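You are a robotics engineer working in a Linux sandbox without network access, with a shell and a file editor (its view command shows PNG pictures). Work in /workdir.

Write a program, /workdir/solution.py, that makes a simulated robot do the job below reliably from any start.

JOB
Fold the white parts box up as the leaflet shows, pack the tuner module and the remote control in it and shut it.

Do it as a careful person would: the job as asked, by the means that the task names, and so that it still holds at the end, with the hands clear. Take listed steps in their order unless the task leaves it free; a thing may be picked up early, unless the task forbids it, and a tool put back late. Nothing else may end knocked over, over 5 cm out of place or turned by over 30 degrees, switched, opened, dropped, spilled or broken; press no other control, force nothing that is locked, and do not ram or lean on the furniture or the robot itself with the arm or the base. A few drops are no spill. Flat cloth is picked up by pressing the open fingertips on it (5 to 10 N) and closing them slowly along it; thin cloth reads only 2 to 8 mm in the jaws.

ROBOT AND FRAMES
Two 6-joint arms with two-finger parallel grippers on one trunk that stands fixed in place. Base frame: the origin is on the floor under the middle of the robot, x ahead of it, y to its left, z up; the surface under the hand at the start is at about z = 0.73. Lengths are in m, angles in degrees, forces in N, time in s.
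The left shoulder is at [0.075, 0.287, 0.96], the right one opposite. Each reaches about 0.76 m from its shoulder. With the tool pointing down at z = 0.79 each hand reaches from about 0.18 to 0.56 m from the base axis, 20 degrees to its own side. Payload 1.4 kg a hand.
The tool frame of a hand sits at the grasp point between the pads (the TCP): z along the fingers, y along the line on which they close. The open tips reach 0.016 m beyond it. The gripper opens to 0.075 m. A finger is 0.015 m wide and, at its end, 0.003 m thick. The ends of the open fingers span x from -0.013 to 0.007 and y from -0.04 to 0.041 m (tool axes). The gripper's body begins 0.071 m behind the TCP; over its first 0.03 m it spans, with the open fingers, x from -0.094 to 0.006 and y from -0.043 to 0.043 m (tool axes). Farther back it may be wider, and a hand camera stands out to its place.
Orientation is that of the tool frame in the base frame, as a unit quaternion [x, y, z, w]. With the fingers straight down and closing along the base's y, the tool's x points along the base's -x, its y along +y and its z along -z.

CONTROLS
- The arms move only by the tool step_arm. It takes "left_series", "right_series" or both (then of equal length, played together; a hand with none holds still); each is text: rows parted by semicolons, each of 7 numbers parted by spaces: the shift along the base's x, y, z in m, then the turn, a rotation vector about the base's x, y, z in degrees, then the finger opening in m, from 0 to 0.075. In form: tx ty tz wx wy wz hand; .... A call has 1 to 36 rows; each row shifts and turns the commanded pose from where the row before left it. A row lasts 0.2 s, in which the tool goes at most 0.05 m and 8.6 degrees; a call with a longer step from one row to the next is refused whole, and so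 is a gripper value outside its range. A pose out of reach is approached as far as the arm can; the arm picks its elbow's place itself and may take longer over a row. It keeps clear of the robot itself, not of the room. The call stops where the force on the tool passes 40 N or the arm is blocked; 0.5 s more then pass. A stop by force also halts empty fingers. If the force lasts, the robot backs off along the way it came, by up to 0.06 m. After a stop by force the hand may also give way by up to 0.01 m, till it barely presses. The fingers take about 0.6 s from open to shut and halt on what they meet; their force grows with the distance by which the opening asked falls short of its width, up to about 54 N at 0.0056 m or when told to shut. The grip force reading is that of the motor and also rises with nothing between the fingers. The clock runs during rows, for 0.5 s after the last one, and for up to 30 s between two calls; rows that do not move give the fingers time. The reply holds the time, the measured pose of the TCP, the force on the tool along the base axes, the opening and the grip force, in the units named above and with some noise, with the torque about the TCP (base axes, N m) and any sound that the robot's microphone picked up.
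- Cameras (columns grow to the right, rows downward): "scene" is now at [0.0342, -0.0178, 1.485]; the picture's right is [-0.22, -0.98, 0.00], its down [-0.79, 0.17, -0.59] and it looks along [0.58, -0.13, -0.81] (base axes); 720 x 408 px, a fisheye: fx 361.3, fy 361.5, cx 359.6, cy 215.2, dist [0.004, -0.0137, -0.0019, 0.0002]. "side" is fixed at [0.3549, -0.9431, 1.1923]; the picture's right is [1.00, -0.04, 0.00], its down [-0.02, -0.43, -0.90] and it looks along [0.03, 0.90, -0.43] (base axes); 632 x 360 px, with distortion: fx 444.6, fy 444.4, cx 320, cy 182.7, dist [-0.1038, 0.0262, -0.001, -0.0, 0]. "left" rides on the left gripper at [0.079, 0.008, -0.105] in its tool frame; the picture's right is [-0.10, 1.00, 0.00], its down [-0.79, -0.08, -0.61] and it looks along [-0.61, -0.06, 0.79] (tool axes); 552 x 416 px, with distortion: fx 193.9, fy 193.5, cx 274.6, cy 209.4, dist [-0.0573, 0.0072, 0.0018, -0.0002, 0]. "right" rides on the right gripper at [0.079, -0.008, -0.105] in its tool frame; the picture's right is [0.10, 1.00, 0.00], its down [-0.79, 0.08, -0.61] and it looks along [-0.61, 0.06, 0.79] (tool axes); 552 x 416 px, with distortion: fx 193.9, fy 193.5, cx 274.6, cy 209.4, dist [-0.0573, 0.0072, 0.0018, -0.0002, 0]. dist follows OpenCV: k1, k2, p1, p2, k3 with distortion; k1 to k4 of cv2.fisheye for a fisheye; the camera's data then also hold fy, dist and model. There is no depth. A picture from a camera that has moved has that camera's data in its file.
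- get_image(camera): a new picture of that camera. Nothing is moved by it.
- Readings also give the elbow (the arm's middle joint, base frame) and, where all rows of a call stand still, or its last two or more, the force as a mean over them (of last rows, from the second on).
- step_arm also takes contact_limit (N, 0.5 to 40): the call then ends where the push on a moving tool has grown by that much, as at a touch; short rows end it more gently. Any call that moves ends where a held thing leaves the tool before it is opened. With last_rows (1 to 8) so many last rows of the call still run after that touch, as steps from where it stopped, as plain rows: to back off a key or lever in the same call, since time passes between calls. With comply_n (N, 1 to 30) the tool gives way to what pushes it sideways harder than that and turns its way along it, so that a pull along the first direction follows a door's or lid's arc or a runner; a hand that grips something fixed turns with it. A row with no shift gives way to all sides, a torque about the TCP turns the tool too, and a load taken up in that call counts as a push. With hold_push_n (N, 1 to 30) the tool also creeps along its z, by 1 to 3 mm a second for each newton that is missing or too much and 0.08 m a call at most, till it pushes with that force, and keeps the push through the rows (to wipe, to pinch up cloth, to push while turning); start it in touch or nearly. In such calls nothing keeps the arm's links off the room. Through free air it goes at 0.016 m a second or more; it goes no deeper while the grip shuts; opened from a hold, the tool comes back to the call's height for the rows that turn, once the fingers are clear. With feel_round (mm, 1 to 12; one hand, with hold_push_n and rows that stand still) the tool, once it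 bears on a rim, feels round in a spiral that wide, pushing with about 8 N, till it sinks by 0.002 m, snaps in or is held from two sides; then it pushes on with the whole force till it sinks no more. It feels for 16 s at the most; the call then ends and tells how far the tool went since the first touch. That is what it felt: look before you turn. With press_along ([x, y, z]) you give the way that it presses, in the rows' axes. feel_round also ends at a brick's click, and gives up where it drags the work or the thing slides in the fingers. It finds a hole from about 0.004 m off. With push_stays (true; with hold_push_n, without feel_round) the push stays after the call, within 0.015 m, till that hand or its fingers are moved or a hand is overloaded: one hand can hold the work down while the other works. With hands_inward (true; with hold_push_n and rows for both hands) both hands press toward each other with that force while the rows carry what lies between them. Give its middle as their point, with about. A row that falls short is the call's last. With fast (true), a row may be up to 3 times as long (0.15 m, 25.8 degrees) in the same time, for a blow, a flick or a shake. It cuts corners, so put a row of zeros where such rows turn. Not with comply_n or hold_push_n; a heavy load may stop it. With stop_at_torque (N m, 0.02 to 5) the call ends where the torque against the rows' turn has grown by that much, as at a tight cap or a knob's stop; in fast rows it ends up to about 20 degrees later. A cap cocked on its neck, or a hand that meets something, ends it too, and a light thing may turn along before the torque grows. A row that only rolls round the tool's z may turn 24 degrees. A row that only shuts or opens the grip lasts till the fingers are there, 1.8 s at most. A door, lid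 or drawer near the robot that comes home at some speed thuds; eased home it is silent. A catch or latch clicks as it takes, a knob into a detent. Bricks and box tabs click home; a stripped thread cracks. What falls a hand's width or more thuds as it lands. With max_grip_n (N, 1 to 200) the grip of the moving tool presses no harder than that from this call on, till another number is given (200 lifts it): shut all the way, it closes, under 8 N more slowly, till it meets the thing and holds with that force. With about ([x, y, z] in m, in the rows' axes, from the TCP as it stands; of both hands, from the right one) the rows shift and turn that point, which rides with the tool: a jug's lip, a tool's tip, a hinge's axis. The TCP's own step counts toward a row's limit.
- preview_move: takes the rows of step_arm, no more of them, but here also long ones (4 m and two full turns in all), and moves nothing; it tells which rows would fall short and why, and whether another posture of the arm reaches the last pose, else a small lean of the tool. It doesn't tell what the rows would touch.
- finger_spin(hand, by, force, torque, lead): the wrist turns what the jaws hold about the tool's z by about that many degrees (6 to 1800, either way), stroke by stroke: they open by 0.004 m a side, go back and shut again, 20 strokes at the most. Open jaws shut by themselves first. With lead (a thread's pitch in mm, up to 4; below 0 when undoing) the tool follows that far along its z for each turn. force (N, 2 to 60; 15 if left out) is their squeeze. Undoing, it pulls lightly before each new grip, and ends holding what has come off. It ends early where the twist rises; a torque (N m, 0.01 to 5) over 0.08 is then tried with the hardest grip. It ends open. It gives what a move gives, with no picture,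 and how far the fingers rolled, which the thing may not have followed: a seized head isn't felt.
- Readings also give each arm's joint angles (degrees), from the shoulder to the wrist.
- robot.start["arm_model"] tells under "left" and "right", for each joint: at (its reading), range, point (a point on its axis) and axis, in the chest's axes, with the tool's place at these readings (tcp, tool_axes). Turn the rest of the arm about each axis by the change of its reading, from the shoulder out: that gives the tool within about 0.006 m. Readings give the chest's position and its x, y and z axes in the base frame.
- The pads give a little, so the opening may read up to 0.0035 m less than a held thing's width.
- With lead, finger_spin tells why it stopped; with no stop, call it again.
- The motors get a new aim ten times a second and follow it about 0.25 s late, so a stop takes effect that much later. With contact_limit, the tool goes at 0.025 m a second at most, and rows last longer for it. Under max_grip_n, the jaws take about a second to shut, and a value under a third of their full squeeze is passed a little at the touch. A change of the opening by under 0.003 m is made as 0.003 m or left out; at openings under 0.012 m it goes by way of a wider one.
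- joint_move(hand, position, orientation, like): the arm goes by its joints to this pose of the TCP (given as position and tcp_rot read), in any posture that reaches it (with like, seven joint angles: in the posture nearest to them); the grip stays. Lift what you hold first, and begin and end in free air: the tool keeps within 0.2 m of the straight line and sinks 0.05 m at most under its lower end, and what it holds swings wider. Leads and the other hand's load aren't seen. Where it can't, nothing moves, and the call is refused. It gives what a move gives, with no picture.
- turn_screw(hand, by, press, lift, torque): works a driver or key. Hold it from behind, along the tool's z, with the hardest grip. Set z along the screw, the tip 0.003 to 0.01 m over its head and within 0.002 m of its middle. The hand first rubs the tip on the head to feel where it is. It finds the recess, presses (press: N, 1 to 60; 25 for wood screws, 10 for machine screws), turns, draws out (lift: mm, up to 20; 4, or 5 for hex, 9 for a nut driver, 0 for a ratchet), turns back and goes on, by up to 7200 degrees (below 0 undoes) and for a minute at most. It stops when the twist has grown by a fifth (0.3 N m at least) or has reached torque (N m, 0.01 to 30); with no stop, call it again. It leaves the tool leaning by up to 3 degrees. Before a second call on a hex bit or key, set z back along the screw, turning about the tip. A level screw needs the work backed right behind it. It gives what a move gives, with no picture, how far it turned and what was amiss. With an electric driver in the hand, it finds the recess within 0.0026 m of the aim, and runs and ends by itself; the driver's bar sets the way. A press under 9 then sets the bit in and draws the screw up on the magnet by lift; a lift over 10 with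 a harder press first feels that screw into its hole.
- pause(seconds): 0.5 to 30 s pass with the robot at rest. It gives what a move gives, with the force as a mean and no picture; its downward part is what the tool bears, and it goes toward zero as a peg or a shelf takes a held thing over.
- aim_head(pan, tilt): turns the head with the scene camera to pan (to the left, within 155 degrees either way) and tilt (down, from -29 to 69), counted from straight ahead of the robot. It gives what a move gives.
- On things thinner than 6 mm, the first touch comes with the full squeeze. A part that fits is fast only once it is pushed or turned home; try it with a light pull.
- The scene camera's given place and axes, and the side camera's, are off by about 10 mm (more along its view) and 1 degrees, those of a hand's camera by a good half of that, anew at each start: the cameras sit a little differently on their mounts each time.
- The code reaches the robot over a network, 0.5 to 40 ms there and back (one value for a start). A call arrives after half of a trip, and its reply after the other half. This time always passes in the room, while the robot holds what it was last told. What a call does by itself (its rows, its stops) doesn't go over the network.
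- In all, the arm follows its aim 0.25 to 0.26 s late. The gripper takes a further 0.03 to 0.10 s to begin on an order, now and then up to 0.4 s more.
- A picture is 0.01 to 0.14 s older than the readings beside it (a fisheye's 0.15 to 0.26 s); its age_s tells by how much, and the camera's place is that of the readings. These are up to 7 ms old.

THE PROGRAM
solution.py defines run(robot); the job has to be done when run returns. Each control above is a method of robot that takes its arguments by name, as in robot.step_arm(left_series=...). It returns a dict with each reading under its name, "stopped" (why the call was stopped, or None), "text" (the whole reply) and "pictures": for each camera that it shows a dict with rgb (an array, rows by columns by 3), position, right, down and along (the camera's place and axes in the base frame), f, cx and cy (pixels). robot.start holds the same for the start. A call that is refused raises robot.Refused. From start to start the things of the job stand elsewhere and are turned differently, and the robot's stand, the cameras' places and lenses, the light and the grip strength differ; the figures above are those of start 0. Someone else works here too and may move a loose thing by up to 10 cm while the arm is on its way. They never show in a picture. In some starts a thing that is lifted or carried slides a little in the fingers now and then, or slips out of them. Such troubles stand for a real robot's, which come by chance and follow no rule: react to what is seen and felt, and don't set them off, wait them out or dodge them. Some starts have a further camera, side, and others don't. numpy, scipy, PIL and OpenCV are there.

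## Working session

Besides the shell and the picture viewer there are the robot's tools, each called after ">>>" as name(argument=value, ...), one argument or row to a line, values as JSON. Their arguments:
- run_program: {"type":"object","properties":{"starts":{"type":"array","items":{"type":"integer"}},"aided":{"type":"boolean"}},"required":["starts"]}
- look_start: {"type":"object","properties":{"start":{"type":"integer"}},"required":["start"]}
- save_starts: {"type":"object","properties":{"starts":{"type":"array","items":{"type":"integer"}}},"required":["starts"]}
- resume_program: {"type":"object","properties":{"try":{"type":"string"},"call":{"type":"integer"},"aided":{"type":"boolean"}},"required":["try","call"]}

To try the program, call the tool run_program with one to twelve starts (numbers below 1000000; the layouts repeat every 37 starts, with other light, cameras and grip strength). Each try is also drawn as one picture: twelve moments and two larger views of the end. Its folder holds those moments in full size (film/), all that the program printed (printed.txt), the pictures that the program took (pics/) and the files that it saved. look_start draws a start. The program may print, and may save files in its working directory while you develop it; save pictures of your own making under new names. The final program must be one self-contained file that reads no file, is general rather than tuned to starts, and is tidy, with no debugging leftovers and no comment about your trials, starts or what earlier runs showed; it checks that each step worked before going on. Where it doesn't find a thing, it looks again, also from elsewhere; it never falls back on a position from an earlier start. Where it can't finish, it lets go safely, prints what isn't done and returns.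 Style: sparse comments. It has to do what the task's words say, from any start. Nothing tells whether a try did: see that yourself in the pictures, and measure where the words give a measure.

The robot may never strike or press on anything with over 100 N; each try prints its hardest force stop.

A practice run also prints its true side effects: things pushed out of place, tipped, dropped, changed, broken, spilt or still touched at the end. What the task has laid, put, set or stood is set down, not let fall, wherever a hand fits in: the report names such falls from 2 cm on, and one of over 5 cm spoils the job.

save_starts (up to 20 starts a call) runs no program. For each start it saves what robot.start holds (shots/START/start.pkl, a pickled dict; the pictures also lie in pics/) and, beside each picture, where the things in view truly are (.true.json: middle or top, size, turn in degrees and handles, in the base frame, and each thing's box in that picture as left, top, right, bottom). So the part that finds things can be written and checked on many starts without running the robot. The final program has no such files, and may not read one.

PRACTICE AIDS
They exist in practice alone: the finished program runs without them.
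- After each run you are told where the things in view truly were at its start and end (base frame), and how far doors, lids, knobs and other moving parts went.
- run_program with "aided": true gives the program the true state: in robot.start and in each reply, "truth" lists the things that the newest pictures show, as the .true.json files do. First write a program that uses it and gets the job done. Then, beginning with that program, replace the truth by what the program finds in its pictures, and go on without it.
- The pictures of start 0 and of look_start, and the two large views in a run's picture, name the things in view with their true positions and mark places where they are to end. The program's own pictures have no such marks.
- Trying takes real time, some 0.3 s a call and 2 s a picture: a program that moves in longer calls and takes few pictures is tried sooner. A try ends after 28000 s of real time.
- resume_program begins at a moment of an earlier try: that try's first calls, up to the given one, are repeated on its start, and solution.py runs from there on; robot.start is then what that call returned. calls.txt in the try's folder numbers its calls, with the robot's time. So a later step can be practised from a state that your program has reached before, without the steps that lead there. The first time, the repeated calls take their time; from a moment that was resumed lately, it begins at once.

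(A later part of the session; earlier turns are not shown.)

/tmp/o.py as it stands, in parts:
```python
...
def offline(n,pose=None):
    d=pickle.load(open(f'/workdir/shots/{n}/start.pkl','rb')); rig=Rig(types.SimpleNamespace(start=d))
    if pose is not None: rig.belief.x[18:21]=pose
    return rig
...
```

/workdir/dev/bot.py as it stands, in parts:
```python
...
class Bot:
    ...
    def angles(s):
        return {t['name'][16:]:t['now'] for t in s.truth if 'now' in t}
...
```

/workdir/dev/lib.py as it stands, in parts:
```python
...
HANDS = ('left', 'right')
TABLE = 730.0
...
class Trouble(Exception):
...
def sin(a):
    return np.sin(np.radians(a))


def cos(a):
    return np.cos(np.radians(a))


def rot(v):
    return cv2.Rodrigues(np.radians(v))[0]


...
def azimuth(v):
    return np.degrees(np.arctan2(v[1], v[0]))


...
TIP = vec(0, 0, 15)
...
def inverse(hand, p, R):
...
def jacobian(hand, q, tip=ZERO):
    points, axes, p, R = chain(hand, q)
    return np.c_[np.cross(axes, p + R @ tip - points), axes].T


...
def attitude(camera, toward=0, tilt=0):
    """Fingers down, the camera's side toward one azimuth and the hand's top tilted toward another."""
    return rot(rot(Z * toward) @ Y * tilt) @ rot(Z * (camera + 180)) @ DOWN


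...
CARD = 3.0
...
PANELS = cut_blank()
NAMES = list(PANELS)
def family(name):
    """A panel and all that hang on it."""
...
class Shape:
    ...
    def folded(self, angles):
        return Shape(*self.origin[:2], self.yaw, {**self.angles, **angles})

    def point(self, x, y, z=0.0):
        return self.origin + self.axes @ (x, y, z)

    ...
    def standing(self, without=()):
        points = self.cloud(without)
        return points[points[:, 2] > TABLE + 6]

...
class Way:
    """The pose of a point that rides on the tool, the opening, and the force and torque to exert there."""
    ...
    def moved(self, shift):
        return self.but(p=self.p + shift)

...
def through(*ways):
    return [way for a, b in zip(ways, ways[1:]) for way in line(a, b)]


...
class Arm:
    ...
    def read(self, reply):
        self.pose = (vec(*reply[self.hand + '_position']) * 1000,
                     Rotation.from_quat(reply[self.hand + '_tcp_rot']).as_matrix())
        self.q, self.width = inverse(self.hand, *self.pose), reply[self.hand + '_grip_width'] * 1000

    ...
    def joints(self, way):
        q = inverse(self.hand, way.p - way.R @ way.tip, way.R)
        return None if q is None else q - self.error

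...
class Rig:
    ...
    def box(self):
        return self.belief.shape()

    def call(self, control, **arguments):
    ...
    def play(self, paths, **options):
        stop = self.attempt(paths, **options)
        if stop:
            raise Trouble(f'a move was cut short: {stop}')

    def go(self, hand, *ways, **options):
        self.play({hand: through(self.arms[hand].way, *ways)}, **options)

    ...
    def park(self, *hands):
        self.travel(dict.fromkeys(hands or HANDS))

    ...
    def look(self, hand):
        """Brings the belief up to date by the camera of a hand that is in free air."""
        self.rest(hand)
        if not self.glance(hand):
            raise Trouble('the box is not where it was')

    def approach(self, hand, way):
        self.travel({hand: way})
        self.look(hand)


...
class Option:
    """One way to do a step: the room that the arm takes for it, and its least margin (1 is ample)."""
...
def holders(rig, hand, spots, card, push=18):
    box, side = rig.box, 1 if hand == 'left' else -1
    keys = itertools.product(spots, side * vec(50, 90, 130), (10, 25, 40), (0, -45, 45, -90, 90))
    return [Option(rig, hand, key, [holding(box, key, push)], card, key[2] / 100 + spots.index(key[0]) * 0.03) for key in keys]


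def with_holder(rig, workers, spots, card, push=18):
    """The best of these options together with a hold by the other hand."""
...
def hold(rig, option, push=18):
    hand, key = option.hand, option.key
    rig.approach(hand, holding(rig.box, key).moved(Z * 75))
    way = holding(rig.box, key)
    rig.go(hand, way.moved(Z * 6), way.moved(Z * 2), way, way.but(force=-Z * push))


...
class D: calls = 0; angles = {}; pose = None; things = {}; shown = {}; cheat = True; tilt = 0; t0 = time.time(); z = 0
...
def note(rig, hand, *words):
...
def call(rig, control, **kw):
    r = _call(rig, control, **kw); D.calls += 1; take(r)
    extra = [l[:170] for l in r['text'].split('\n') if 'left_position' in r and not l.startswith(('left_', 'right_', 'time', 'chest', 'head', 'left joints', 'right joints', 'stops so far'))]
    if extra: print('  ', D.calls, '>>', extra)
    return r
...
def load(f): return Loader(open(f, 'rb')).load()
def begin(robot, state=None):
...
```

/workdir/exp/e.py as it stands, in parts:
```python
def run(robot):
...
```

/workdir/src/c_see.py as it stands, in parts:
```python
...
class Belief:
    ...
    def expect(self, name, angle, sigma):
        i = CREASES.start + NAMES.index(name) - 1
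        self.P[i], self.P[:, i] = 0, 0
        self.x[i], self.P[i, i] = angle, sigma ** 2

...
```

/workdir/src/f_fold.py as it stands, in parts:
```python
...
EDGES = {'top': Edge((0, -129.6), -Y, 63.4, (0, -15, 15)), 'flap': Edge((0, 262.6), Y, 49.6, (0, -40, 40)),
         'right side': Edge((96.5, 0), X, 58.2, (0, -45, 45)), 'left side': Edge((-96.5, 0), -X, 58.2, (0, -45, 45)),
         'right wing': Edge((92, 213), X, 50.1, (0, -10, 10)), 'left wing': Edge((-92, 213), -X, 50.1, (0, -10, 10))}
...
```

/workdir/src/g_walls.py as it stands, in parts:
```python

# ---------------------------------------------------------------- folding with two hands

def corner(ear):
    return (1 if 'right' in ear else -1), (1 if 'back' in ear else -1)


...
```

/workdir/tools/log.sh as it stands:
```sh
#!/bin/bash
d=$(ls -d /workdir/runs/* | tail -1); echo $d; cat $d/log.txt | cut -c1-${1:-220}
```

View /workdir/start0/pics/000_scene.png

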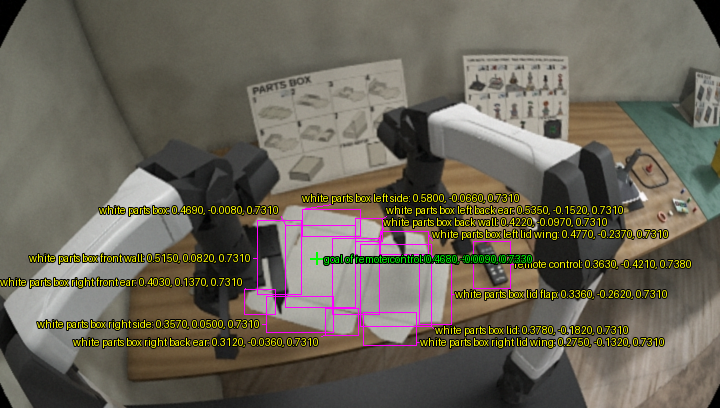

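```bash
cd /workdir && cat runs/032_start7/log.txt | cut -c1-200 | tail -120; ls view | head -50
```

```text
2 FOLD right side right [0, 1, 25] 0.98 |
12 pinch from -0 inset 11 top 53 end 63 wait 2.0 | r tip 86 1 73 err -0 1 -2 F 1 2 6 g 75.0 | Rside 21
21 pinch from 21 inset 14 top 77 end 57 wait 2.0 | r tip 83 0 75 err 0 0 -0 F 1 1 4 g 75.0 | Rside 36 | box moved 4 -1 -1 tilt 0
30 pinch from 36 inset 20 top 149 end 14 wait 2.3 | r tip 36 1 75 err 0 1 0 F -0 -0 -1 g 74.6 | Rside 72
40 pinch from 72 inset 48 top 155 end 25 wait 8.7 | r tip 8 1 76 err -1 1 1 F 0 0 -0 g 75.0 | RFear -11 Rside 87 RBear -11
   42 VISION right True 0.71 1.3 -0.1 0.1 {'RFear': '0/-11', 'RBear': '0/-11'}
49 pinch from 87 inset 49 top 155 end 25 wait 1.3 | r tip 6 1 75 err -1 1 -0 F 0 -0 -0 g 73.1 |
   57 >> ['stopped in row 16 (right hand): the held thing left the tool; the commanded pose is now the measured one']
59 pinch from 87 inset 49 top 155 end 25 wait 1.3 | r tip -1 -0 65 err -8 -0 -10 F 6 3 9 g 74.7 | Rside 89 | box moved 22 -3 -2 tilt 0
61 FOLD left side right [-45, -1, 25] 1.12 |
71 pinch from -0 inset 11 top 53 end 63 wait 2.0 | r tip -84 47 71 err 1 2 -4 F -0 1 3 g 75.0 | Rside 87 Lside 23
80 pinch from 22 inset 14 top 79 end 56 wait 2.0 | r tip -81 46 66 err 2 1 -9 F -1 1 4 g 74.9 | Lside 37 | box moved -4 0 -1 tilt 0
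90 pinch from 36 inset 20 top 149 end 14 wait 2.3 | r tip -35 44 71 err 1 -1 -4 F -0 0 1 g 74.9 | Lside 70
   98 >> ['stopped in row 36 (right hand): the arm was blocked; the commanded pose is now the measured one']
100 pinch from 70 inset 46 top 155 end 24 wait 9.4 | r tip -4 49 66 err 6 4 -9 F -1 -0 0 g 74.7 | LFear -8 Lside 84 LBear -8 | box moved -14 3 1 tilt 0
   102 VISION right True 0.63 7.5 -1.6 -0.2 {'LFear': '-0/-8', 'LBear': '0/-8'}
110 pinch from 84 inset 49 top 155 end 25 wait 3.1 | r tip -6 45 73 err 1 0 -2 F -0 -0 -0 g 73.7 |
120 pinch from 84 inset 49 top 155 end 25 wait 3.0 | r tip -6 44 71 err 1 -1 -4 F -0 0 0 g 73.2 | Lside 86
129 pinch from 85 inset 49 top 155 end 25 wait 2.2 | r tip -6 44 74 err 1 -1 -1 F -0 -0 -0 g 73.5 | LFear -9 LBear -9
138 pinch from 85 inset 49 top 155 end 25 wait 2.2 | r tip -5 45 73 err 2 0 -2 F -0 0 0 g 73.8 |
147 pinch from 86 inset 49 top 155 end 25 wait 2.1 | r tip -6 46 73 err 1 1 -2 F 0 -0 -1 g 75.0 |
149 EAR right front ear left (1, 30, 3, 0) ((0, 50, 3.0), np.float64(-50.0), 10, 0) 1 |
157 cracked | l tip 58 -85 21 err -1 1 0 F -1 2 -1 g 45.0 | RFear 68 Rside 79 | box moved 3 -2 -1 tilt 0
159 top, wait 0.0 | l tip 77 -36 23 err -0 -4 -1 F -0 3 -3 g 27.0 | RFear 148
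160 up | l tip 33 -94 84 err 2 -0 -1 F 1 -1 2 g 56.9 | RFear 78
164 EAR left front ear left (1, 15, 3, 0) ((0, 100, 3.0), np.float64(-90.0), 10, 45) 1 |
172 cracked | l tip -55 -83 18 err 4 3 -3 F 1 1 1 g 45.0 | back 2 LFear 72 Lside 80 | box moved 0 0 0 tilt 2
174 top, wait 0.0 | l tip -76 -36 24 err 1 -3 -0 F 0 1 -1 g 26.9 | back 0 LFear 146 Lside 82
175 up | l tip -30 -93 82 err 1 0 -3 F -0 0 0 g 56.9 | LFear 76
178 top, wait 3.5 | l tip -75 -34 25 err 1 -1 1 F 0 1 -2 g 26.7 | LFear 147
180 up | l tip -30 -95 82 err 1 -2 -3 F -0 1 -1 g 56.6 | LFear 85
184 EAR right back ear right (-1, 30, 3, 0) ((0, -50, 3.0), np.float64(90.0), 10, 45) 1 |
193 cracked | r tip 57 83 22 err -2 -3 1 F -0 -2 -2 g 45.0 | Rside 92 RBear 76
195 top, wait 0.0 | r tip 78 38 21 err 1 5 -3 F -0 -1 -2 g 27.0 | Rside 82 RBear 145
196 up | r tip 33 97 84 err 2 3 -1 F 0 -0 1 g 57.1 | Rside 78 RBear 76
200 EAR left back ear right (-1, 30, 3, 0) ((0, -50, 3.0), np.float64(130.0), 10, -90) 1 |
208 cracked | r tip -56 85 18 err 3 -2 -3 F 1 -1 2 g 45.0 | Lside 90 LBear 73
210 top, wait 0.0 | r tip -76 37 24 err 1 5 0 F 0 -1 -2 g 27.0 | Lside 80 LBear 144
211 up | r tip -30 96 84 err 1 2 -1 F 0 -1 -1 g 56.9 | Lside 77 LBear 76
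215 FOLD top left [0, 1, 25] 1.19 |
227 pinch from -0 inset 6 top 30 end 66 wait 12.0 | l tip 1 -125 74 err 1 -1 -1 F 1 -1 4 g 74.9 | top 6 inner 2
237 pinch from 7 inset 6 top 38 end 65 wait 6.7 | l tip 1 -124 74 err 1 -0 -1 F 2 -1 5 g 75.0 | top 8
241 ROLL left (0, 1, 0) ((0, 50, 3.0), np.float64(-90.0), 25, 45) 1 |
249 entry | l tip 2 -207 6 err 2 -1 -0 F 0 2 -1 g 0.0 |
251 15 23 46 40 0 2 0 | l tip 2 -174 50 err 2 -3 3 F -0 4 0 g 0.0 | front 10 top 19 inner 13
253 45 26 43 35 0 2 0 | l tip 1 -130 92 err 1 1 4 F 0 3 -1 g 0.0 | front 38 top 24 inner 16
255 70 29 42 28 0 3 0 | l tip 1 -81 107 err 1 6 3 F 0 2 -1 g 0.0 | RFear 84 front 70 top 20 inner 13
257 90 31 42 22 0 4 0 | l tip 3 -42 103 err 3 8 -0 F -0 2 -2 g 0.0 | RFear 95 front 91 LFear 95
259 90 75 40 20 45 5 2 | l tip 1 -18 82 err 1 11 6 F -0 1 -6 g 45.2 | RFear 106 front 93 top 43 inner 21 LFear 106
261 90 100 38 20 50 6 3 | l tip 0 -17 82 err 0 12 23 F -2 2 -12 g 50.4 | top 47 inner 18
263 90 130 38 12 42 4 5 | l tip 1 -18 74 err 1 17 35 F -1 4 -15 g 43.2 | RFear 110 top 52 LFear 110 Lside 79
265 90 160 40 3 24 1 6 | l tip 0 -29 66 err 0 20 42 F -2 6 -17 g 23.3 | RFear 120 top 56 inner 20 LFear 120
267 90 180 42 0 8 0 6 | l tip -0 -32 64 err -0 32 47 F -2 4 -18 g 8.8 | Rside 80
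269 squeezed | l tip -1 -31 64 err -1 32 46 F -2 4 -19 g 0.0 | top 60 LFear 122 Lside 81
270 open | l tip -1 -66 90 err -1 4 2 F -0 -1 2 g 30.0 | RFear 85 front 69 inner 16 LFear 85
S.pkl
a.png
b.png
m.png
```

```bash
cd /workdir && ls runs/032_start7/st | sort -n | tr '\n' ' ' | cut -c1-300; echo; sed -n 28,45p runs/032_start7/calls.txt | cut -c1-150; for s in 17 26 27; do echo == $s; cut -c1-170 runs/032_start$s/log.txt | head -48; done
```

```text
1.pkl 3.pkl 4.pkl 6.pkl 7.pkl 9.pkl 10.pkl 11.pkl 12.pkl 13.pkl 15.pkl 16.pkl 18.pkl 19.pkl 20.pkl 21.pkl 22.pkl 24.pkl 25.pkl 27.pkl 28.pkl 29.pkl 30.pkl 31.pkl 33.pkl 34.pkl 36.pkl 37.pkl 39.pkl 40.pkl 41.pkl 43.pkl 44.pkl 46.pkl 47.pkl 48.pkl 49.pkl 50.pkl 52.pkl 53.pkl 55.pkl 56.pkl 57.pkl 58.pk

28 39.3 s step_arm
29 47.0 s step_arm
30 48.8 s step_arm
31 49.5 s joint_move
32 49.6 s get_image
33 51.0 s step_arm
34 51.8 s joint_move
35 51.8 s get_image
36 52.6 s step_arm
37 54.8 s step_arm
38 62.6 s step_arm
39 69.5 s step_arm
40 71.2 s step_arm
41 72.0 s joint_move
42 72.0 s get_image
43 73.7 s step_arm
44 74.5 s joint_move
45 74.5 s get_image
== 17
2 FOLD right side right [45, 1, 25] 0.97 |
12 pinch from -0 inset 11 top 52 end 63 wait 2.0 | r tip 86 45 71 err 1 0 -4 F 1 2 5 g 74.8 | Rside 22
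21 pinch from 22 inset 14 top 78 end 56 wait 2.0 | r tip 83 45 74 err 0 0 -1 F 1 2 5 g 75.0 | Rside 34
31 pinch from 34 inset 19 top 148 end 13 wait 2.6 | r tip 36 44 77 err -1 -1 2 F -0 -0 -1 g 75.0 | Rside 72
   39 >> ['stopped in row 18 (right hand): the held thing left the tool; the commanded pose is now the measured one']
41 pinch from 72 inset 48 top 155 end 25 wait 8.7 | r tip 2 49 61 err -6 4 -14 F 3 2 2 g 75.0 | Rside 93 | box moved 14 -7 1 tilt 0
43 FOLD left side right [-45, -1, 25] 0.58 |
   46 VISION right True 0.52 -3.0 1.3 -1.6 {'Rside': '93/77'}
53 pinch from 0 inset 11 top 53 end 63 wait 2.0 | r tip -87 45 76 err -1 0 1 F 0 1 3 g 75.0 | Rside 76 Lside 22 | box moved 0 -4 1 tilt 0
62 pinch from 22 inset 14 top 78 end 56 wait 2.0 | r tip -83 48 69 err 0 3 -6 F 0 1 4 g 75.0 | Lside 35
72 pinch from 35 inset 20 top 149 end 14 wait 2.5 | r tip -35 45 74 err 2 0 -1 F -0 -0 -0 g 75.0 | Lside 71 | box moved -3 -1 0 tilt 0
   80 >> ['stopped in row 17 (right hand): the held thing left the tool; the commanded pose is now the measured one']
82 pinch from 71 inset 47 top 155 end 24 wait 9.1 | r tip -1 50 61 err 9 5 -14 F -1 -1 -1 g 75.0 | Lside 78 | box moved -31 13 1 tilt 0
   84 VISION right False 0.27 29.8 -14.1 -1.5 {'Lside': '108/78'}
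   90 >> ['stopped in row 17 (right hand): the held thing left the tool; the commanded pose is now the measured one']
92 pinch from 76 inset 49 top 155 end 25 wait 6.8 | r tip 3 53 60 err 10 8 -15 F -1 0 1 g 75.0 | Lside 81 | box moved -35 10 1 tilt 0
   94 VISION right False 0.25 34.0 -10.1 -1.2 {'Lside': '112/81'}
   100 >> ['stopped in row 19 (right hand): the held thing left the tool; the commanded pose is now the measured one']
102 pinch from 80 inset 49 top 155 end 25 wait 5.2 | r tip 1 56 59 err 8 11 -16 F -1 0 0 g 75.0 | | box moved -30 9 0 tilt 0
   104 VISION right False 0.29 29.5 -8.9 -0.5 {'Lside': '108/82'}
   110 >> ['stopped in row 16 (right hand): the held thing left the tool; the commanded pose is now the measured one']
112 pinch from 81 inset 49 top 155 end 25 wait 4.6 | r tip 3 52 62 err 10 7 -13 F -1 -1 -1 g 75.0 | Lside 83 | box moved -30 8 0 tilt 0
   114 VISION right False 0.24 30.3 -7.7 -0.3 {'Lside': '102/83'}
   120 >> ["right hand out of reach, approached as far as the arm can: row 9 (row 9: the arm would meet the robot's body; short by 0.006 m and 5.0 degrees)"]
122 pinch from 82 inset 49 top 155 end 25 wait 4.3 | r tip 11 125 13 err 18 80 -62 F -2 -3 10 g 74.8 | Lside 78 | box moved -44 -11 0 tilt 0
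   124 VISION right False 0.24 42.5 12.2 -0.1 {'Lside': '88/78'}
   127 VISION right False 0.43 0.0 -0.3 -0.4 {'Lside': '78/71'}
   130 >> ["right hand out of reach, approached as far as the arm can: row 7 (row 7: the arm would meet the robot's body; short by 0.004 m and 4.0 degrees)"]
132 pinch from 71 inset 47 top 155 end 24 wait 9.1 | r tip 10 133 25 err 20 88 -50 F -2 -6 10 g 74.8 | Rside 82 RBear 5 LBear 4 Lside 81 | box moved -50 -24 6 tilt 3
   134 VISION right False 0.19 48.5 26.3 -5.9 {'Rside': '75/83', 'RBear': '-0/5', 'Lside': '92/80'}
TROUBLE the right front ear is out of reach
137 EAR left front ear left (1, 30, 3, -20) ((0, 50, 3.0), np.float64(-50.0), 40, -45) 0.57 | LBear 2 Lside 71 | box moved 7 -1 2 tilt 25
   138 >> ["right hand out of reach, approached as far as the arm can: row 21 (row 21: the arm would meet the robot's body; short by 0.022 m and 5.0 degrees)"]
TROUBLE a move was cut short: out of reach
TROUBLE the right back ear is out of reach
143 EAR left back ear right (-1, 15, 12, 0) ((0, -100, 3.0), np.float64(50.0), 25, 45) 0.79 | RBear 2 | box moved 0 0 0 tilt 24
   146 VISION left False 0.14 -8.4 2.1 -2.0 {'LBear': '4/0', 'Lside': '81/70'}
   150 VISION right True 0.67 -1.7 -0.4 -0.0 {'Rside': '83/77'}
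151 cracked | r tip -64 101 17 err -4 15 -4 F 2 -3 1 g 45.2 | Rside 77 front 2 back -4 LBear 36 Lside 98 | box moved -3 0 -2 tilt 2
153 top, wait 0.0 | r tip -91 43 22 err -10 10 -2 F 2 -2 0 g 26.4 | front -0 top 2 back -0 LBear 15 Lside 95 | box moved 0 3 1 tilt 0
154 up | r tip -35 94 83 err -0 0 -2 F 0 -0 -1 g 56.0 | Rside 79 Lside 71
   156 VISION right False 0.40 6.7 -3.3 1.9 {'LBear': '22/15'}
157 cracked | r tip -58 87 21 err 1 1 0 F 0 -2 -2 g 45.2 | front 2 back -3 LBear 94 Lside 91 | box moved -2 0 -1 tilt 2
159 top, wait 0.0 | r tip -83 36 24 err -2 3 -0 F 0 -0 -1 g 27.2 | front -0 back -0 LBear 153 Lside 70
160 up | r tip -34 93 82 err 1 -1 -3 F -0 -0 -0 g 57.4 | LBear 81 Lside 62
164 FOLD top left [0, 1, -25] -1.19 |
TROUBLE the top is out of reach
TROUBLE the front wall is out of reach
== 26
2 FOLD right side right [45, 1, 25] 1.2 |
12 pinch from -0 inset 11 top 53 end 63 wait 2.0 | r tip 85 46 73 err -1 1 -2 F 2 2 6 g 74.5 | Rside 23
21 pinch from 23 inset 14 top 79 end 56 wait 2.0 | r tip 83 47 75 err 1 2 0 F 1 1 4 g 74.9 | Rside 36
31 pinch from 36 inset 20 top 149 end 14 wait 2.3 | r tip 37 45 73 err 1 -0 -2 F 0 1 0 g 74.9 | Rside 71
   39 >> ['stopped in row 17 (right hand): the held thing left the tool; the commanded pose is now the measured one']
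41 pinch from 71 inset 48 top 155 end 25 wait 8.8 | r tip -1 46 64 err -10 1 -11 F 5 3 6 g 74.5 | Rside 78 | box moved 35 -5 0 tilt 0
   43 VISION right True 0.60 -22.8 -7.2 0.0 {'Rside': '92/78'}
TROUBLE the right hand does not reach its aim
51 FOLD left side right [-45, 1, -25] -1.02 | Rside 76
TROUBLE the left side is out of reach
53 EAR right front ear left (1, 15, 3, 0) ((0, 50, 3.0), np.float64(-50.0), 10, -45) 1 |
61 cracked | l tip 64 -88 19 err 5 -2 -2 F -1 2 -0 g 45.0 | RFear 56
63 top, wait 0.0 | l tip 77 -37 21 err -0 -4 -3 F -0 2 -2 g 26.6 | RFear 152 Rside 74
64 up | l tip 32 -94 85 err 2 -1 0 F 0 -0 1 g 56.9 | RFear 80 Rside 70
TROUBLE the left front ear is out of reach
71 EAR right back ear right (-1, 30, 3, 0) ((0, -50, 3.0), np.float64(90.0), 10, 45) 1 |
79 cracked | r tip 55 82 23 err -4 -4 2 F 0 -1 -1 g 44.6 | Rside 87 RBear 79
81 top, wait 0.0 | r tip 78 37 22 err 1 4 -2 F -0 -1 -2 g 25.6 | Rside 84 RBear 146
82 up | r tip 30 94 84 err -0 1 -1 F 0 0 0 g 56.9 | Rside 72 RBear 73
85 top, wait 3.3 | r tip 108 77 7 err 31 44 -17 F -4 -7 -8 g 28.4 | Rside 46 RBear 107
87 up | r tip 31 95 83 err 0 1 -2 F 0 0 -0 g 54.7 | Rside 62 RBear 73
90 top, wait 4.6 | r tip 82 64 11 err 5 31 -13 F -1 -5 -3 g 28.1 | Rside 45 RBear 122
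92 up | r tip 29 93 84 err -1 -1 -1 F 0 0 -0 g 56.9 | Rside 60 RBear 73
95 top, wait 4.5 | r tip 83 61 12 err 6 29 -12 F -0 -5 -3 g 27.7 | Rside 50 RBear 124
97 up | r tip 30 95 83 err -1 1 -2 F 1 1 1 g 57.2 | Rside 60 RBear 73 | box moved -2 2 -3 tilt 0
101 EAR left back ear right (-1, 30, 3, 0) ((0, -50, 3.0), np.float64(90.0), 10, 90) 1 |
109 cracked | r tip -53 75 23 err 6 -11 2 F 0 1 3 g 46.4 |
111 top, wait 0.0 | r tip -77 33 25 err -0 0 1 F -0 -1 -2 g 28.1 |
112 up | r tip -31 94 84 err 0 0 -1 F -0 -1 -1 g 57.2 |
115 cracked | r tip -55 74 21 err 4 -12 0 F 0 1 2 g 45.4 |
117 top, wait 0.0 | r tip -79 33 24 err -2 0 0 F 0 -1 -2 g 28.8 |
118 up | r tip -31 94 82 err -0 1 -3 F -0 -0 -1 g 56.9 |
121 cracked | r tip -56 77 22 err 4 -9 1 F 0 0 2 g 45.0 |
123 top, wait 0.0 | r tip -77 33 24 err -0 1 0 F 0 -0 -1 g 28.1 |
124 up | r tip -31 93 82 err -1 -0 -3 F 0 -0 -1 g 57.2 |
127 cracked | r tip -56 77 20 err 3 -9 -1 F 0 0 2 g 45.0 |
129 top, wait 0.0 | r tip -77 33 25 err -0 0 1 F -0 -1 -2 g 29.2 |
130 up | r tip -30 96 84 err 0 2 -1 F -0 -1 -1 g 57.2 |
134 FOLD top left [15, 1, 0] 1.2 |
146 pinch from 0 inset 6 top 30 end 66 wait 12.0 | l tip 18 -123 73 err 3 1 -2 F -1 -1 5 g 74.9 | top 6 inner 3
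155 pinch from 9 inset 6 top 40 end 65 wait 3.9 | l tip 16 -123 72 err 1 0 -3 F -1 -1 4 g 74.5 |
159 ROLL left (0, 1, 25) ((0, 35, 3.0), np.float64(-130.0), 10, -90) 1 |
167 entry | l tip 1 -206 6 err 1 0 0 F -1 1 -2 g 0.0 |
   168 >> ['stopped in row 1 (left hand): the force on the tool passed its limit at 40 N (the readings are from after the stop); the commanded pose is now the measured on
TROUBLE a move was cut short: stopped in row 1 (left hand): the force on the tool passed its limit at 40 N (the readings are from after the stop); the commanded pose is n
== 27
2 FOLD right side right [0, 1, -12] 1.02 |
12 pinch from 0 inset 11 top 53 end 63 wait 2.0 | r tip 84 -2 72 err -1 -2 -3 F 0 -1 3 g 74.9 | Rside 15
21 pinch from 15 inset 12 top 69 end 59 wait 2.0 | r tip 85 1 74 err 0 1 -1 F 0 -1 2 g 74.9 | Rside 30
30 pinch from 30 inset 17 top 91 end 50 wait 2.0 | r tip 77 -1 73 err -2 -1 -2 F 0 -1 3 g 74.9 | Rside 48
39 pinch from 47 inset 27 top 154 end 16 wait 0.4 | r tip 30 -3 73 err -0 -3 -2 F -0 1 -0 g 74.9 | Rside 67
   47 >> ['stopped in row 36 (right hand): the arm was blocked; the commanded pose is now the measured one']
49 pinch from 66 inset 43 top 155 end 22 wait 10.8 | r tip 9 -4 66 err -5 -4 -9 F 1 2 -1 g 74.9 | RBear -10 RFear -10 Rside 86 | box moved -17 3 -2 tilt 0
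   51 VISION right True 0.62 7.9 0.7 0.1 {'RBear': '-0/-10', 'RFear': '-0/-10'}
59 pinch from 84 inset 49 top 155 end 25 wait 3.0 | r tip 7 -1 73 err -0 -1 -2 F -0 1 -1 g 73.3 |
   67 >> ['stopped in row 19 (right hand): the held thing left the tool; the commanded pose is now the measured one']
69 pinch from 85 inset 49 top 155 end 25 wait 2.2 | r tip 2 -4 66 err -5 -4 -9 F 1 2 -2 g 74.9 | | box moved -5 3 0 tilt 0
   77 >> ['stopped in row 20 (right hand): the held thing left the tool; the commanded pose is now the measured one']
79 pinch from 85 inset 49 top 155 end 25 wait 2.3 | r tip 3 -3 63 err -5 -3 -12 F 1 1 0 g 74.9 | Rside 89 | box moved -22 3 -1 tilt 0
81 FOLD left side right [0, 1, 0] -1.02 |
TROUBLE the left side is out of reach
84 EAR right front ear right (1, 15, 3, 0) ((0, 100, 3.0), np.float64(90.0), 10, -45) 1 |
92 cracked | r tip 57 -83 21 err -2 3 -0 F -0 1 1 g 44.9 | back 2 LBear 2 RFear 71 Rside 82 | box moved -2 0 -1 tilt 2
94 top, wait 0.0 | r tip 74 -35 24 err -3 -2 0 F -0 1 -1 g 26.9 | back -0 RFear 147
95 up | r tip 31 -96 84 err 1 -2 -1 F -0 1 -2 g 56.9 | RFear 77
98 top, wait 3.3 | r tip 75 -34 24 err -2 -2 0 F 0 2 -3 g 27.3 | RFear 147 Rside 80
100 up | r tip 31 -95 85 err -0 -1 0 F 0 1 -2 g 56.9 | RFear 85
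104 EAR left front ear right (1, 30, 3, 0) ((0, 50, 3.0), np.float64(50.0), 10, 0) 0.45 |
112 cracked | r tip -52 -81 26 err 7 5 5 F -0 -0 0 g 44.9 |
114 top, wait 0.0 | r tip -78 -33 25 err -1 -0 1 F 1 2 -2 g 26.5 |
115 up | r tip -32 -93 83 err -2 1 -2 F -2 -4 5 g 56.9 |
   117 VISION right True 0.69 1.2 0.6 0.1 {'LFear': '17/0'}
118 cracked | r tip -52 -80 26 err 7 6 5 F -0 -1 1 g 44.9 |
120 top, wait 0.0 | r tip -77 -33 26 err -1 0 2 F 1 3 -4 g 27.3 |
121 up | r tip -31 -94 85 err 0 -0 -0 F -1 -2 2 g 57.3 |
   123 VISION right True 0.76 0.1 0.3 -0.2 {'LFear': '14/-0'}
124 cracked | r tip -52 -81 26 err 7 5 5 F -0 0 -0 g 45.2 |
126 top, wait 0.0 | r tip -78 -33 24 err -1 -1 0 F 1 2 -2 g 27.3 |
127 up | r tip -31 -93 84 err 0 0 -1 F -1 -2 2 g 56.9 |
   129 VISION right True 0.67 -0.0 0.4 -0.2 {'LFear': '80/-0'}
130 cracked | r tip -53 -82 26 err 6 4 5 F -0 1 -1 g 44.9 |
132 top, wait 0.0 | r tip -78 -32 25 err -1 0 1 F 0 0 -1 g 26.9 |
133 up | r tip -32 -95 83 err -1 -1 -2 F -0 -0 1 g 57.7 |
   135 VISION right True 0.75 -1.1 0.4 -0.2 {'LFear': '14/-0'}
137 EAR right back ear left (-1, 30, 3, 0) ((0, -50, 3.0), np.float64(-130.0), 10, 90) 1 |
146 cracked | l tip 56 83 20 err -3 -3 -1 F -1 -1 2 g 44.9 | RBear 74 Rside 91
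148 top, wait 0.0 | l tip 75 38 23 err -1 5 -1 F -0 -1 -1 g 27.7 | RBear 145 Rside 80
149 up | l tip 28 94 84 err -2 1 -1 F 0 0 0 g 57.3 | RBear 76 Rside 78
152 top, wait 2.3 | l tip 76 36 23 err -1 3 -1 F 0 -1 -2 g 27.3 | RBear 147 Rside 81
154 up | l tip 30 94 83 err -1 0 -2 F 0 -0 -0 g 57.3 | RBear 83 Rside 78
158 EAR left back ear left (-1, 30, 3, 0) ((0, -50, 3.0), np.float64(-50.0), 10, -45) 0.49 |
166 cracked | l tip -50 74 27 err 9 -12 6 F -0 -0 -1 g 44.9 |
168 top, wait 0.0 | l tip -78 34 22 err -1 1 -2 F 0 -0 -2 g 26.9 |
169 up | l tip -31 93 84 err -0 -0 -1 F -1 1 1 g 56.9 |
```

```bash
cd /workdir && cat /tmp/o.py; cat tools/build.py; python - <<'E'
import sys; sys.path.insert(0,'dev')
import subprocess; subprocess.run('python tools/build.py lib',shell=True)
from lib import *
a,d=load('runs/032_start26/st/167.pkl')
for h,arm in a['arms'].items():
    print(h,arm.q, inverse(h,*arm.command)-arm.q, np.linalg.svd(jacobian(h,arm.q)/np.r_[[1000]*3,[1]*3][:,None])[1].round(3).tolist())
E
sed -n 166,170p runs/032_start26/calls.txt; grep -n "force" runs/032_start26/log.txt | cut -c1-400
```

```text
import sys,pickle,time,types; sys.path.insert(0,'/workdir/dev')
from lib import *
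def truth(n):
    import json,os
    return {t['name']:t for c in('scene','side','left','right') if os.path.exists(f'/workdir/shots/{n}/pics/000_{c}.true.json') for t in json.load(open(f'/workdir/shots/{n}/pics/000_{c}.true.json'))['things']}
def offline(n,pose=None):
    d=pickle.load(open(f'/workdir/shots/{n}/start.pkl','rb')); rig=Rig(types.SimpleNamespace(start=d))
    if pose is not None: rig.belief.x[18:21]=pose
    return rig
if __name__=='__main__':
    rig=offline(7,(389,16,176)); b=rig.box; rig.belief.table=200,612
    for n in EDGES: t=time.time(); o=plan_fold(rig,b,n); print(n,o.hand,o.key,round(o.margin,2),round(time.time()-t,1))
    b=b.folded({'right side':85,'left side':85})
    for n in ('right front ear', 'left front ear', 'right back ear', 'left back ear'):
        t=time.time(); m,w,h=plan_ear(rig,b,n); print(n,round(m,2),w.hand,w.key,h.key,round(time.time()-t,1)); b=b.folded({n:85})
    t=time.time(); m,w,h=plan_roll(rig,b); print(round(m,2),w.hand,w.key,h.key,round(time.time()-t,1))
    b=b.folded({n:90 for n in NAMES[1:] if 'side' in n or 'ear' in n or n in('front','top','inner')}).folded({'right wing':95,'left wing':95,'flap':105})
    D.things=truth(7)
    for n in('remote control','tuner module'): o=plan_pack(rig,b,true_thing(n)); print(n,o.hand,o.key,round(o.margin,2))
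    m,w,h=plan_lid(rig,b,[(x, -10, 20) for x in (0, -25, 25)]); print(m,w and (w.hand,w.key,h.key))
import sys,glob,re
# build.py [experiment.py] : debug build; build.py final : strips the lines marked #D
src=''.join(open(f).read() for f in sorted(glob.glob('/workdir/src/[a-y]_*.py')))
if sys.argv[1:]==['final']:
    open('/workdir/solution.py','w').write(''.join(l for l in src.splitlines(True) if not l.rstrip().endswith('#D')))
else:
    dbg=open('/workdir/src/z_debug.py').read() if glob.glob('/workdir/src/z_debug.py') else ''
    open('/workdir/dev/lib.py','w').write(src+dbg)
    if sys.argv[1:]!=['lib']: open('/workdir/solution.py','w').write(src+dbg+''.join(open(f).read() for f in sys.argv[1:]))
left [-6.4 56.1 87.3 23.7 45.9 -3.6] [ 0.3  0.8  0.6 -0.8  0.4  0.3] [1.964, 1.287, 0.986, 0.333, 0.219, 0.114]
right [31.7 53.  83.  32.7 87.2 70. ] [ 0.2  6.   3.8  3.2  5.2 -1.4] [1.846, 1.461, 1.014, 0.31, 0.293, 0.115]
166 325.9 s get_image
167 327.1 s step_arm
168 328.1 s step_arm
169 328.9 s joint_move
170 329.6 s joint_move
44:   168 >> ['stopped in row 1 (left hand): the force on the tool passed its limit at 40 N (the readings are from after the stop); the commanded pose is now the measured one']
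45:TROUBLE a move was cut short: stopped in row 1 (left hand): the force on the tool passed its limit at 40 N (the readings are from after the stop); the commanded pose is now the measured one
```

```bash
cd /workdir && cat >> src/f_fold.py <<'E'


# ---------------------------------------------------------------- folding with two hands

STIFF = 0.0244
HOLDS = {'side': [(-55, y) for y in (0, -50, 50)] + [(x, y) for y in (-100, 100, -160, 160) for x in (-50, 0)],
         'wing': [(x, y) for y in (240, 195, 150, 100) for x in (-60, 0)],
         'flap': [(x, y) for y in (145, 175) for x in (0, -60, 60)]}


def pressing(box, name, key, angle, off=0.0, load=0.0):
    """Shut fingers against a panel at this angle: on its edge while it is low, then on its outer face."""
    edge, (place, camera, lean, pitch) = EDGES[name], key
    out, along = box.way(*edge.out), box.way(*edge.along)
    R = rot(along * lean) @ rot(out * pitch) @ attitude(azimuth(-out) + camera)
    up, inward = out * cos(angle) + Z * sin(angle), Z * cos(angle) - out * sin(angle)
    rim = box.point(*(edge.middle + edge.along * place + Z * CARD / 2)) + up * edge.width - inward * (CARD / 2 + off)
    shank = max(angle, 90 - lean)
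    spot = rim - (out * cos(shank) + Z * sin(shank)) * 12
    spot[2] = max(spot[2], TABLE + 5)
    tip = TIP + np.clip(3 * (R.T @ (inward if angle > 90 else -out)), -1, 1) * (6, 3, 0)
    length = np.ptp(PANELS[name][3] @ edge.along[:2])
    return Way(spot, R, tip, 0.0, inward * load * STIFF * length * (12 + 0.47 * angle) / (edge.width - 12))


def plan_press(rig, box, name):
    edge, card, workers = EDGES[name], box.standing(family(name)), []
    for hand, *key in itertools.product(HANDS, edge.places, (0, -45, 45, -90, 90, -135, 135, 180), (5, 20), (0, -25, 25)):
        ways = [pressing(box, name, key, 20, 20), pressing(box, name, key, 90, 0, 1), pressing(box, name, key, 175, 0, 1)]
        cost = 0.3 * (key[2] < 10) + abs(key[3]) / 80 + abs(key[0]) / 300 + 0.6 * (abs(key[1]) > 90)
        workers.append(Option(rig, hand, key, ways, card, cost))
    swept = np.concatenate([box.folded({name: angle}).standing() for angle in (90, 130, 170)])
    spots = [(x * (edge.out[0] or 1), y, CARD) for x, y in HOLDS[name.split()[-1]]]
    return with_holder(rig, workers, spots, swept)


def press_over(rig, name, top, wait):
    """Pushes a panel over till it lies almost flat, while the other hand holds the box."""
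    margin, worker, holder = plan_press(rig, rig.box, name)
    if margin < 0:
        raise Trouble(f'the {name} is out of reach')
    hand, key = worker.hand, worker.key
    note(rig, None, 'PRESS', name, hand, key, holder.key, round(margin, 2))  #D

    def way(*state):
        return pressing(rig.box, name, key, *state)
    rig.park(hand)
    hold(rig, holder)
    out = rig.box.way(*EDGES[name].out)
    rig.approach(hand, way(rig.box.angles[name]).moved(out * 25 + Z * 65))
    angle = rig.box.angles[name]
    rows = through(rig.arms[hand].way, way(angle).moved(out * 14 + Z * 8), way(angle).moved(out * 12), way(angle))
    rig.play({hand: rows + [way(a, 0, min((a - angle) / 30, 1)) for a in np.linspace(angle, top, 18)[1:]]})
    note(rig, hand, 'top')  #D
    if wait > 0.5:
        rig.call('pause', seconds=wait)
    note(rig, hand, 'waited')  #D
    rows = [way(a, 0, max(a - 110, 0) / (top - 110)) for a in np.linspace(top, 70, 11)[1:]]
    rig.play({hand: rows + through(rows[-1], way(70, 5).moved(Z * 45))})
    note(rig, hand, 'up')  #D
    rig.belief.expect(name, 0.55 * top, 10)
    rig.look(hand)
    return worker, holder
E
python - <<'E'
import re
p='/workdir/src/g_walls.py'; s=open(p).read()
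s=s.replace("\n\n# ---------------------------------------------------------------- folding with two hands\n\n","\n\n",1); open(p,'w').write(s)
E
cat > /tmp/t.py <<'E'
import sys; sys.path.insert(0,'/tmp')
from o import *
rig=offline(7,(389,16,176)); b=rig.box; rig.belief.table=200,612
for n in ('right side','left side'):
    t=time.time(); m,w,h=plan_press(rig,b,n); print(n,round(m,2),w.hand,w.key,h.key,round(time.time()-t,1)); b=b.folded({n:90})
b=b.folded({n:90 for n in NAMES[1:] if 'side' in n or 'ear' in n or n in('front','top','inner')})
for n in ('right wing','left wing','flap'):
    t=time.time(); m,w,h=plan_press(rig,b,n); print(n,round(m,2),w and (w.hand,w.key,h.key),round(time.time()-t,1)); b=b.folded({n:95})
E
python tools/build.py lib; python /tmp/t.py
```

```text
Traceback (most recent call last):
  File "/tmp/t.py", line 5, in <module>
    t=time.time(); m,w,h=plan_press(rig,b,n); print(n,round(m,2),w.hand,w.key,h.key,round(time.time()-t,1)); b=b.folded({n:90})
                                                                 ^^^^^^
AttributeError: 'NoneType' object has no attribute 'hand'
```

```bash
cd /workdir && cat > /tmp/t2.py <<'E'
import sys; sys.path.insert(0,'/tmp')
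from o import *
rig=offline(7,(389,16,176)); b=rig.box; rig.belief.table=200,612
name='right side'; key=(0,90,20,0)
for st in ((20,20),(90,0,1),(175,0,1)):
    w=pressing(b,name,key,*st); print(w.p,w.tip,w.force,rig.arms['right'].joints(w), Option(rig,'right',key,[w],np.zeros((0,3))).margin)
swept = np.concatenate([b.folded({name: angle}).standing() for angle in (90, 130, 170)])
spots = [(x , y, CARD) for x, y in HOLDS['side']]
print(max(o.margin for o in holders(rig,'left',spots,swept)))
E
python /tmp/t2.py
```

```text
[234.9  26.8 735. ] [ 0.  3. 15.] [ 0. -0.  0.] [ 69.5  31.2 128.2  14.7 109.1 162.5] -5.453193096549964
[291.2  22.8 777.7] [ 0.  3. 15.] [ 3.9 -0.3  0. ] [ 60.   26.1 122.3  22.5 107.9 152.6] -4.550540370174332
[338.5  19.5 737. ] [-0.  -2.3 15. ] [ 0.6 -0.  -6.8] [ 52.3  36.2 117.3  15.1 106.5 144.7] -3.668583910429953
1.2
```

```bash
cd /workdir && cat > /tmp/t2.py <<'E'
import sys; sys.path.insert(0,'/tmp')
from o import *
rig=offline(7,(389,16,176)); b=rig.box; rig.belief.table=200,612
name='right side'
for hand in HANDS:
  for key in [(0,c,l,0) for c in (90,-90,180) for l in (5,20)]:
    print(hand,key,[round(Option(rig,hand,key,[pressing(b,name,key,*st)],np.zeros((0,3))).margin,2) for st in ((20,20),(90,0,1),(175,0,1))])
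E
python /tmp/t2.py
```

```text
left (0, 90, 5, 0) [np.float64(-0.52), 1.2, 1.2]
left (0, 90, 20, 0) [np.float64(-1.75), 1.2, 1.2]
left (0, -90, 5, 0) [np.float64(-3.35), np.float64(-2.6), np.float64(-1.94)]
left (0, -90, 20, 0) [np.float64(-3.96), np.float64(-3.06), np.float64(-2.25)]
left (0, 180, 5, 0) [np.float64(-1.2), np.float64(-0.48), 1.2]
left (0, 180, 20, 0) [np.float64(-1.2), np.float64(-1.2), np.float64(0.53)]
right (0, 90, 5, 0) [np.float64(-4.81), np.float64(-4.01), np.float64(-3.27)]
right (0, 90, 20, 0) [np.float64(-5.45), np.float64(-4.55), np.float64(-3.67)]
right (0, -90, 5, 0) [np.float64(-0.21), 1.2, 1.2]
right (0, -90, 20, 0) [np.float64(-1.55), 1.2, 1.2]
right (0, 180, 5, 0) [np.float64(-1.2), np.float64(-0.48), 1.2]
right (0, 180, 20, 0) [np.float64(-1.2), np.float64(-1.2), np.float64(0.53)]
```

```bash
cd /workdir && python - <<'E'
p='/workdir/src/f_fold.py'; s=open(p).read()
s=s.replace("(0, -45, 45, -90, 90, -135, 135, 180), (5, 20), (0, -25, 25)):","(0, -45, 45, -90, 90, -135, 135, 180), (-10, 10), (0, -25, 25)):")
s=s.replace("ways = [pressing(box, name, key, 20, 20), pressing(box, name, key, 90, 0, 1), pressing(box, name, key, 175, 0, 1)]","ways = [pressing(box, name, key, 55, 12), pressing(box, name, key, 175, 0, 1)]")
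s=s.replace("cost = 0.3 * (key[2] < 10) + abs(key[3]) / 80 + abs(key[0]) / 300 + 0.6 * (abs(key[1]) > 90)","cost = 0.3 * (key[2] < 0) + abs(key[3]) / 80 + abs(key[0]) / 300 + 0.4 * (abs(key[1]) > 90)")
open(p,'w').write(s)
E
python tools/build.py lib; python /tmp/t.py
```

```text
right side 1 right [0, -90, -10, 0] ((np.float64(-50.0), -160, 3.0), np.float64(50.0), 10, 90) 1.0
left side 1 right [0, -45, -10, 25] ((np.float64(50.0), -100, 3.0), np.float64(90.0), 10, 90) 1.2
right wing 1 ('right', [0, -90, -10, -25], ((np.float64(0.0), 100, 3.0), np.float64(90.0), 25, 45)) 0.9
left wing 1 ('right', [0, -90, 10, 0], ((np.float64(60.0), 150, 3.0), np.float64(90.0), 10, 0)) 0.6
flap 1 ('right', [0, 90, 10, 0], ((60, 145, 3.0), np.float64(130.0), 10, 90)) 0.5
```

```bash
cd /workdir && cat > exp/e.py <<'E'
def run(robot):
    rig = begin(robot, ('032_start7', 31)); rig.look('right'); name = 'right side'
    def A(w): print(w, '%.1f' % D.angles[name])
    worker, holder = press_over(rig, name, 172, 0); hand, key = worker.hand, worker.key; A('rest')
    def way(*s): return pressing(rig.box, name, key, *s)
    def outward(to):
        a = D.angles[name]
        rig.go(hand, way(a + 25, -9).moved(Z * 40), way(a + 25, -9))
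        rig.play({hand: [way(t, -9) for t in np.linspace(a + 20, to, 8)]}); A('held out')
        rig.play({hand: [way(t, -9) for t in np.linspace(to, a + 25, 8)]}); rig.go(hand, way(a + 25, -9).moved(Z * 40)); A('released')
    def inward(to, wait=0):
        a = D.angles[name]
        rig.go(hand, way(a - 20).moved(Z * 40), way(a - 20))
        rig.play({hand: [way(t, 0, max(t - 100, 0) / 75) for t in np.linspace(a - 15, to, 8 if to < 120 else 16)]}); A('held in'); note(rig, hand, 'in')
        if wait: rig.call('pause', seconds=wait); A('waited')
        rig.play({hand: [way(t, 0, max(t - 110, 0) / 65) for t in np.linspace(to, a - 20, 10)]}); rig.go(hand, way(a - 20).moved(Z * 40)); A('released')
    a = D.angles[name]
    outward(a - 12); inward(a + 3); outward(a - 25); inward(a + 3); inward(a + 3, 15); inward(172, 4); inward(172, 15)
    a = D.angles[name]
    outward(a - 12); inward(a + 3)
E
python tools/build.py exp/e.py
```

```text
(no output)
```

>>> resume_program(
  try="032_start7",
  call=31,
  aided=true,
)

```text
start 7: the program ran to its end; ended at 175 s after 53 calls; force stops 0; side effects: parts box inner is still touched; picture: runs/033_start7/film.png
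truly, at the start (base frame, m): white parts box middle [0.389, 0.016, 0.731], turned 176.0 degrees; tuner module middle [0.52, 0.301, 0.738], turned 4.0 degrees; white parts box inside top [0.389, 0.014, 0.733], turned 176.0 degrees; remote control middle [0.381, -0.438, 0.738], turned 114.0 degrees; white parts box right front ear middle [0.271, 0.122, 0.731], turned to -0.0 degrees (shut 90.0, open 0.0); white parts box front wall middle [0.396, 0.116, 0.731], turned to -0.0 degrees (shut 90.0, open 0.0); white parts box right side middle [0.263, 0.025, 0.731], turned to -0.0 degrees (shut 90.0, open 0.0); white parts box wall top middle [0.398, 0.149, 0.731], turned to -0.0 degrees (shut 90.0, open 0.0); white parts box inner wall middle [0.401, 0.181, 0.731], turned to -0.0 degrees (shut 90.0, open 0.0); white parts box right lid wing middle [0.261, -0.175, 0.731], turned to 0.0 degrees (shut 90.0, open 0.0); white parts box right back ear middle [0.257, -0.072, 0.731], turned to 0.0 degrees (shut 90.0, open 0.0); white parts box lid middle [0.375, -0.18, 0.731], turned to -0.0 degrees (shut 90.0, open 0.0); white parts box back wall middle [0.381, -0.085, 0.731], turned to -0.0 degrees (shut 90.0, open 0.0); white parts box lid flap middle [0.368, -0.27, 0.731], turned to -0.0 degrees (shut 90.0, open 0.0); white parts box left front ear middle [0.521, 0.104, 0.731], turned to -0.0 degrees (shut 90.0, open 0.0); white parts box left side middle [0.514, 0.007, 0.731], turned to 0.0 degrees (shut 90.0, open 0.0)
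truly, at the end (base frame, m): white parts box middle [0.393, 0.015, 0.732], turned 175.0 degrees; tuner module middle [0.52, 0.301, 0.738], turned 4.0 degrees; white parts box inside top [0.393, 0.013, 0.733], turned 175.0 degrees; remote control middle [0.381, -0.438, 0.738], turned 114.0 degrees; white parts box inner wall middle [0.407, 0.179, 0.731], turned to 0.5 degrees (shut 90.0, open 0.0); white parts box wall top middle [0.404, 0.148, 0.731], turned to -0.4 degrees (shut 90.0, open 0.0); white parts box right side middle [0.294, 0.023, 0.761], turned to 85.7 degrees (shut 90.0, open 0.0); white parts box front wall middle [0.401, 0.115, 0.732], turned to -0.0 degrees (shut 90.0, open 0.0); white parts box left front ear middle [0.526, 0.102, 0.732], turned to 0.0 degrees (shut 90.0, open 0.0); white parts box right front ear middle [0.3, 0.121, 0.76], turned to -4.4 degrees (shut 90.0, open 0.0); white parts box right back ear middle [0.284, -0.074, 0.76], turned to -4.6 degrees (shut 90.0, open 0.0); white parts box left side middle [0.518, 0.005, 0.732], turned to 0.0 degrees (shut 90.0, open 0.0); white parts box back wall middle [0.384, -0.085, 0.732], turned to 0.0 degrees (shut 90.0, open 0.0); white parts box right lid wing middle [0.263, -0.174, 0.732], turned to 0.1 degrees (shut 90.0, open 0.0); white parts box lid middle [0.377, -0.181, 0.732], turned to -0.0 degrees (shut 90.0, open 0.0); white parts box left back ear middle [0.51, -0.093, 0.732], turned to 0.1 degrees (shut 90.0, open 0.0)
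truly, parts that move: white parts box right front ear turns from 90 (shut) to 0 (open) degrees: -0 at the start, -16.7 to -0 on the way, -4.4 at the end; white parts box front wall turns from 90 (shut) to 0 (open) degrees: -0 at the start, -0.1 to 0.2 on the way, -0 at the end; white parts box right side turns from 90 (shut) to 0 (open) degrees: -0 at the start, -0 to 143.8 on the way, 85.7 at the end; white parts box wall top turns from 90 (shut) to 0 (open) degrees: -0 at the start, -0.5 to -0 on the way, -0.4 at the end; white parts box inner wall turns from 90 (shut) to 0 (open) degrees: -0 at the start, -0 to 0.5 on the way, 0.5 at the end; white parts box right lid wing turns from 90 (shut) to 0 (open) degrees: 0 at the start, 0 to 0.1 on the way, 0.1 at the end; white parts box right back ear turns from 90 (shut) to 0 (open) degrees: 0 at the start, -16.9 to 0 on the way, -4.6 at the end; white parts box lid turns from 90 (shut) to 0 (open) degrees: -0 at the start, -0.1 to -0 on the way, -0 at the end
```

```bash
cd /workdir; tools/log.sh
```

```text
/workdir/runs/033_start7
33 PRESS right side right [0, -90, -10, 0] ((np.float64(-50.0), -160, 3.0), np.float64(50.0), 10, 90) 1 |
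42 top | r tip 68 -0 23 err 17 -0 14 F -4 1 -11 g 0.0 | RFear -8 Rside 140 RBear -8
42 waited | r tip 68 -0 23 err 17 -0 14 F -4 1 -11 g 0.0 |
43 up | r tip 129 -2 86 err 5 -2 -1 F -1 -0 2 g 0.0 | RFear -1 Rside 79 RBear -1
rest 78.6
held out 61.3
released 62.0
held in 78.3
51 in | r tip 111 1 47 err 2 1 -0 F -1 0 2 g 0.0 |
released 78.4
held out 46.5
released 62.0
held in 78.1
59 in | r tip 111 2 48 err 2 2 1 F -1 0 1 g 0.0 |
released 78.3
held in 79.8
63 in | r tip 110 2 48 err 1 2 0 F -1 0 -0 g 0.0 |
waited 80.5
released 78.6
held in 140.0
68 in | r tip 63 -0 26 err 12 -0 16 F -3 0 -11 g 0.0 | RFear -6 Rside 140 RBear -6
waited 142.9
released 84.0
held in 140.0
73 in | r tip 64 -0 25 err 13 -0 15 F -3 0 -11 g 0.0 |
waited 143.8
released 85.7
held out 68.9
released 68.7
held in 86.8
82 in | r tip 103 1 48 err 1 1 -0 F -1 0 1 g 0.0 | RFear -4 Rside 87
released 85.7
```

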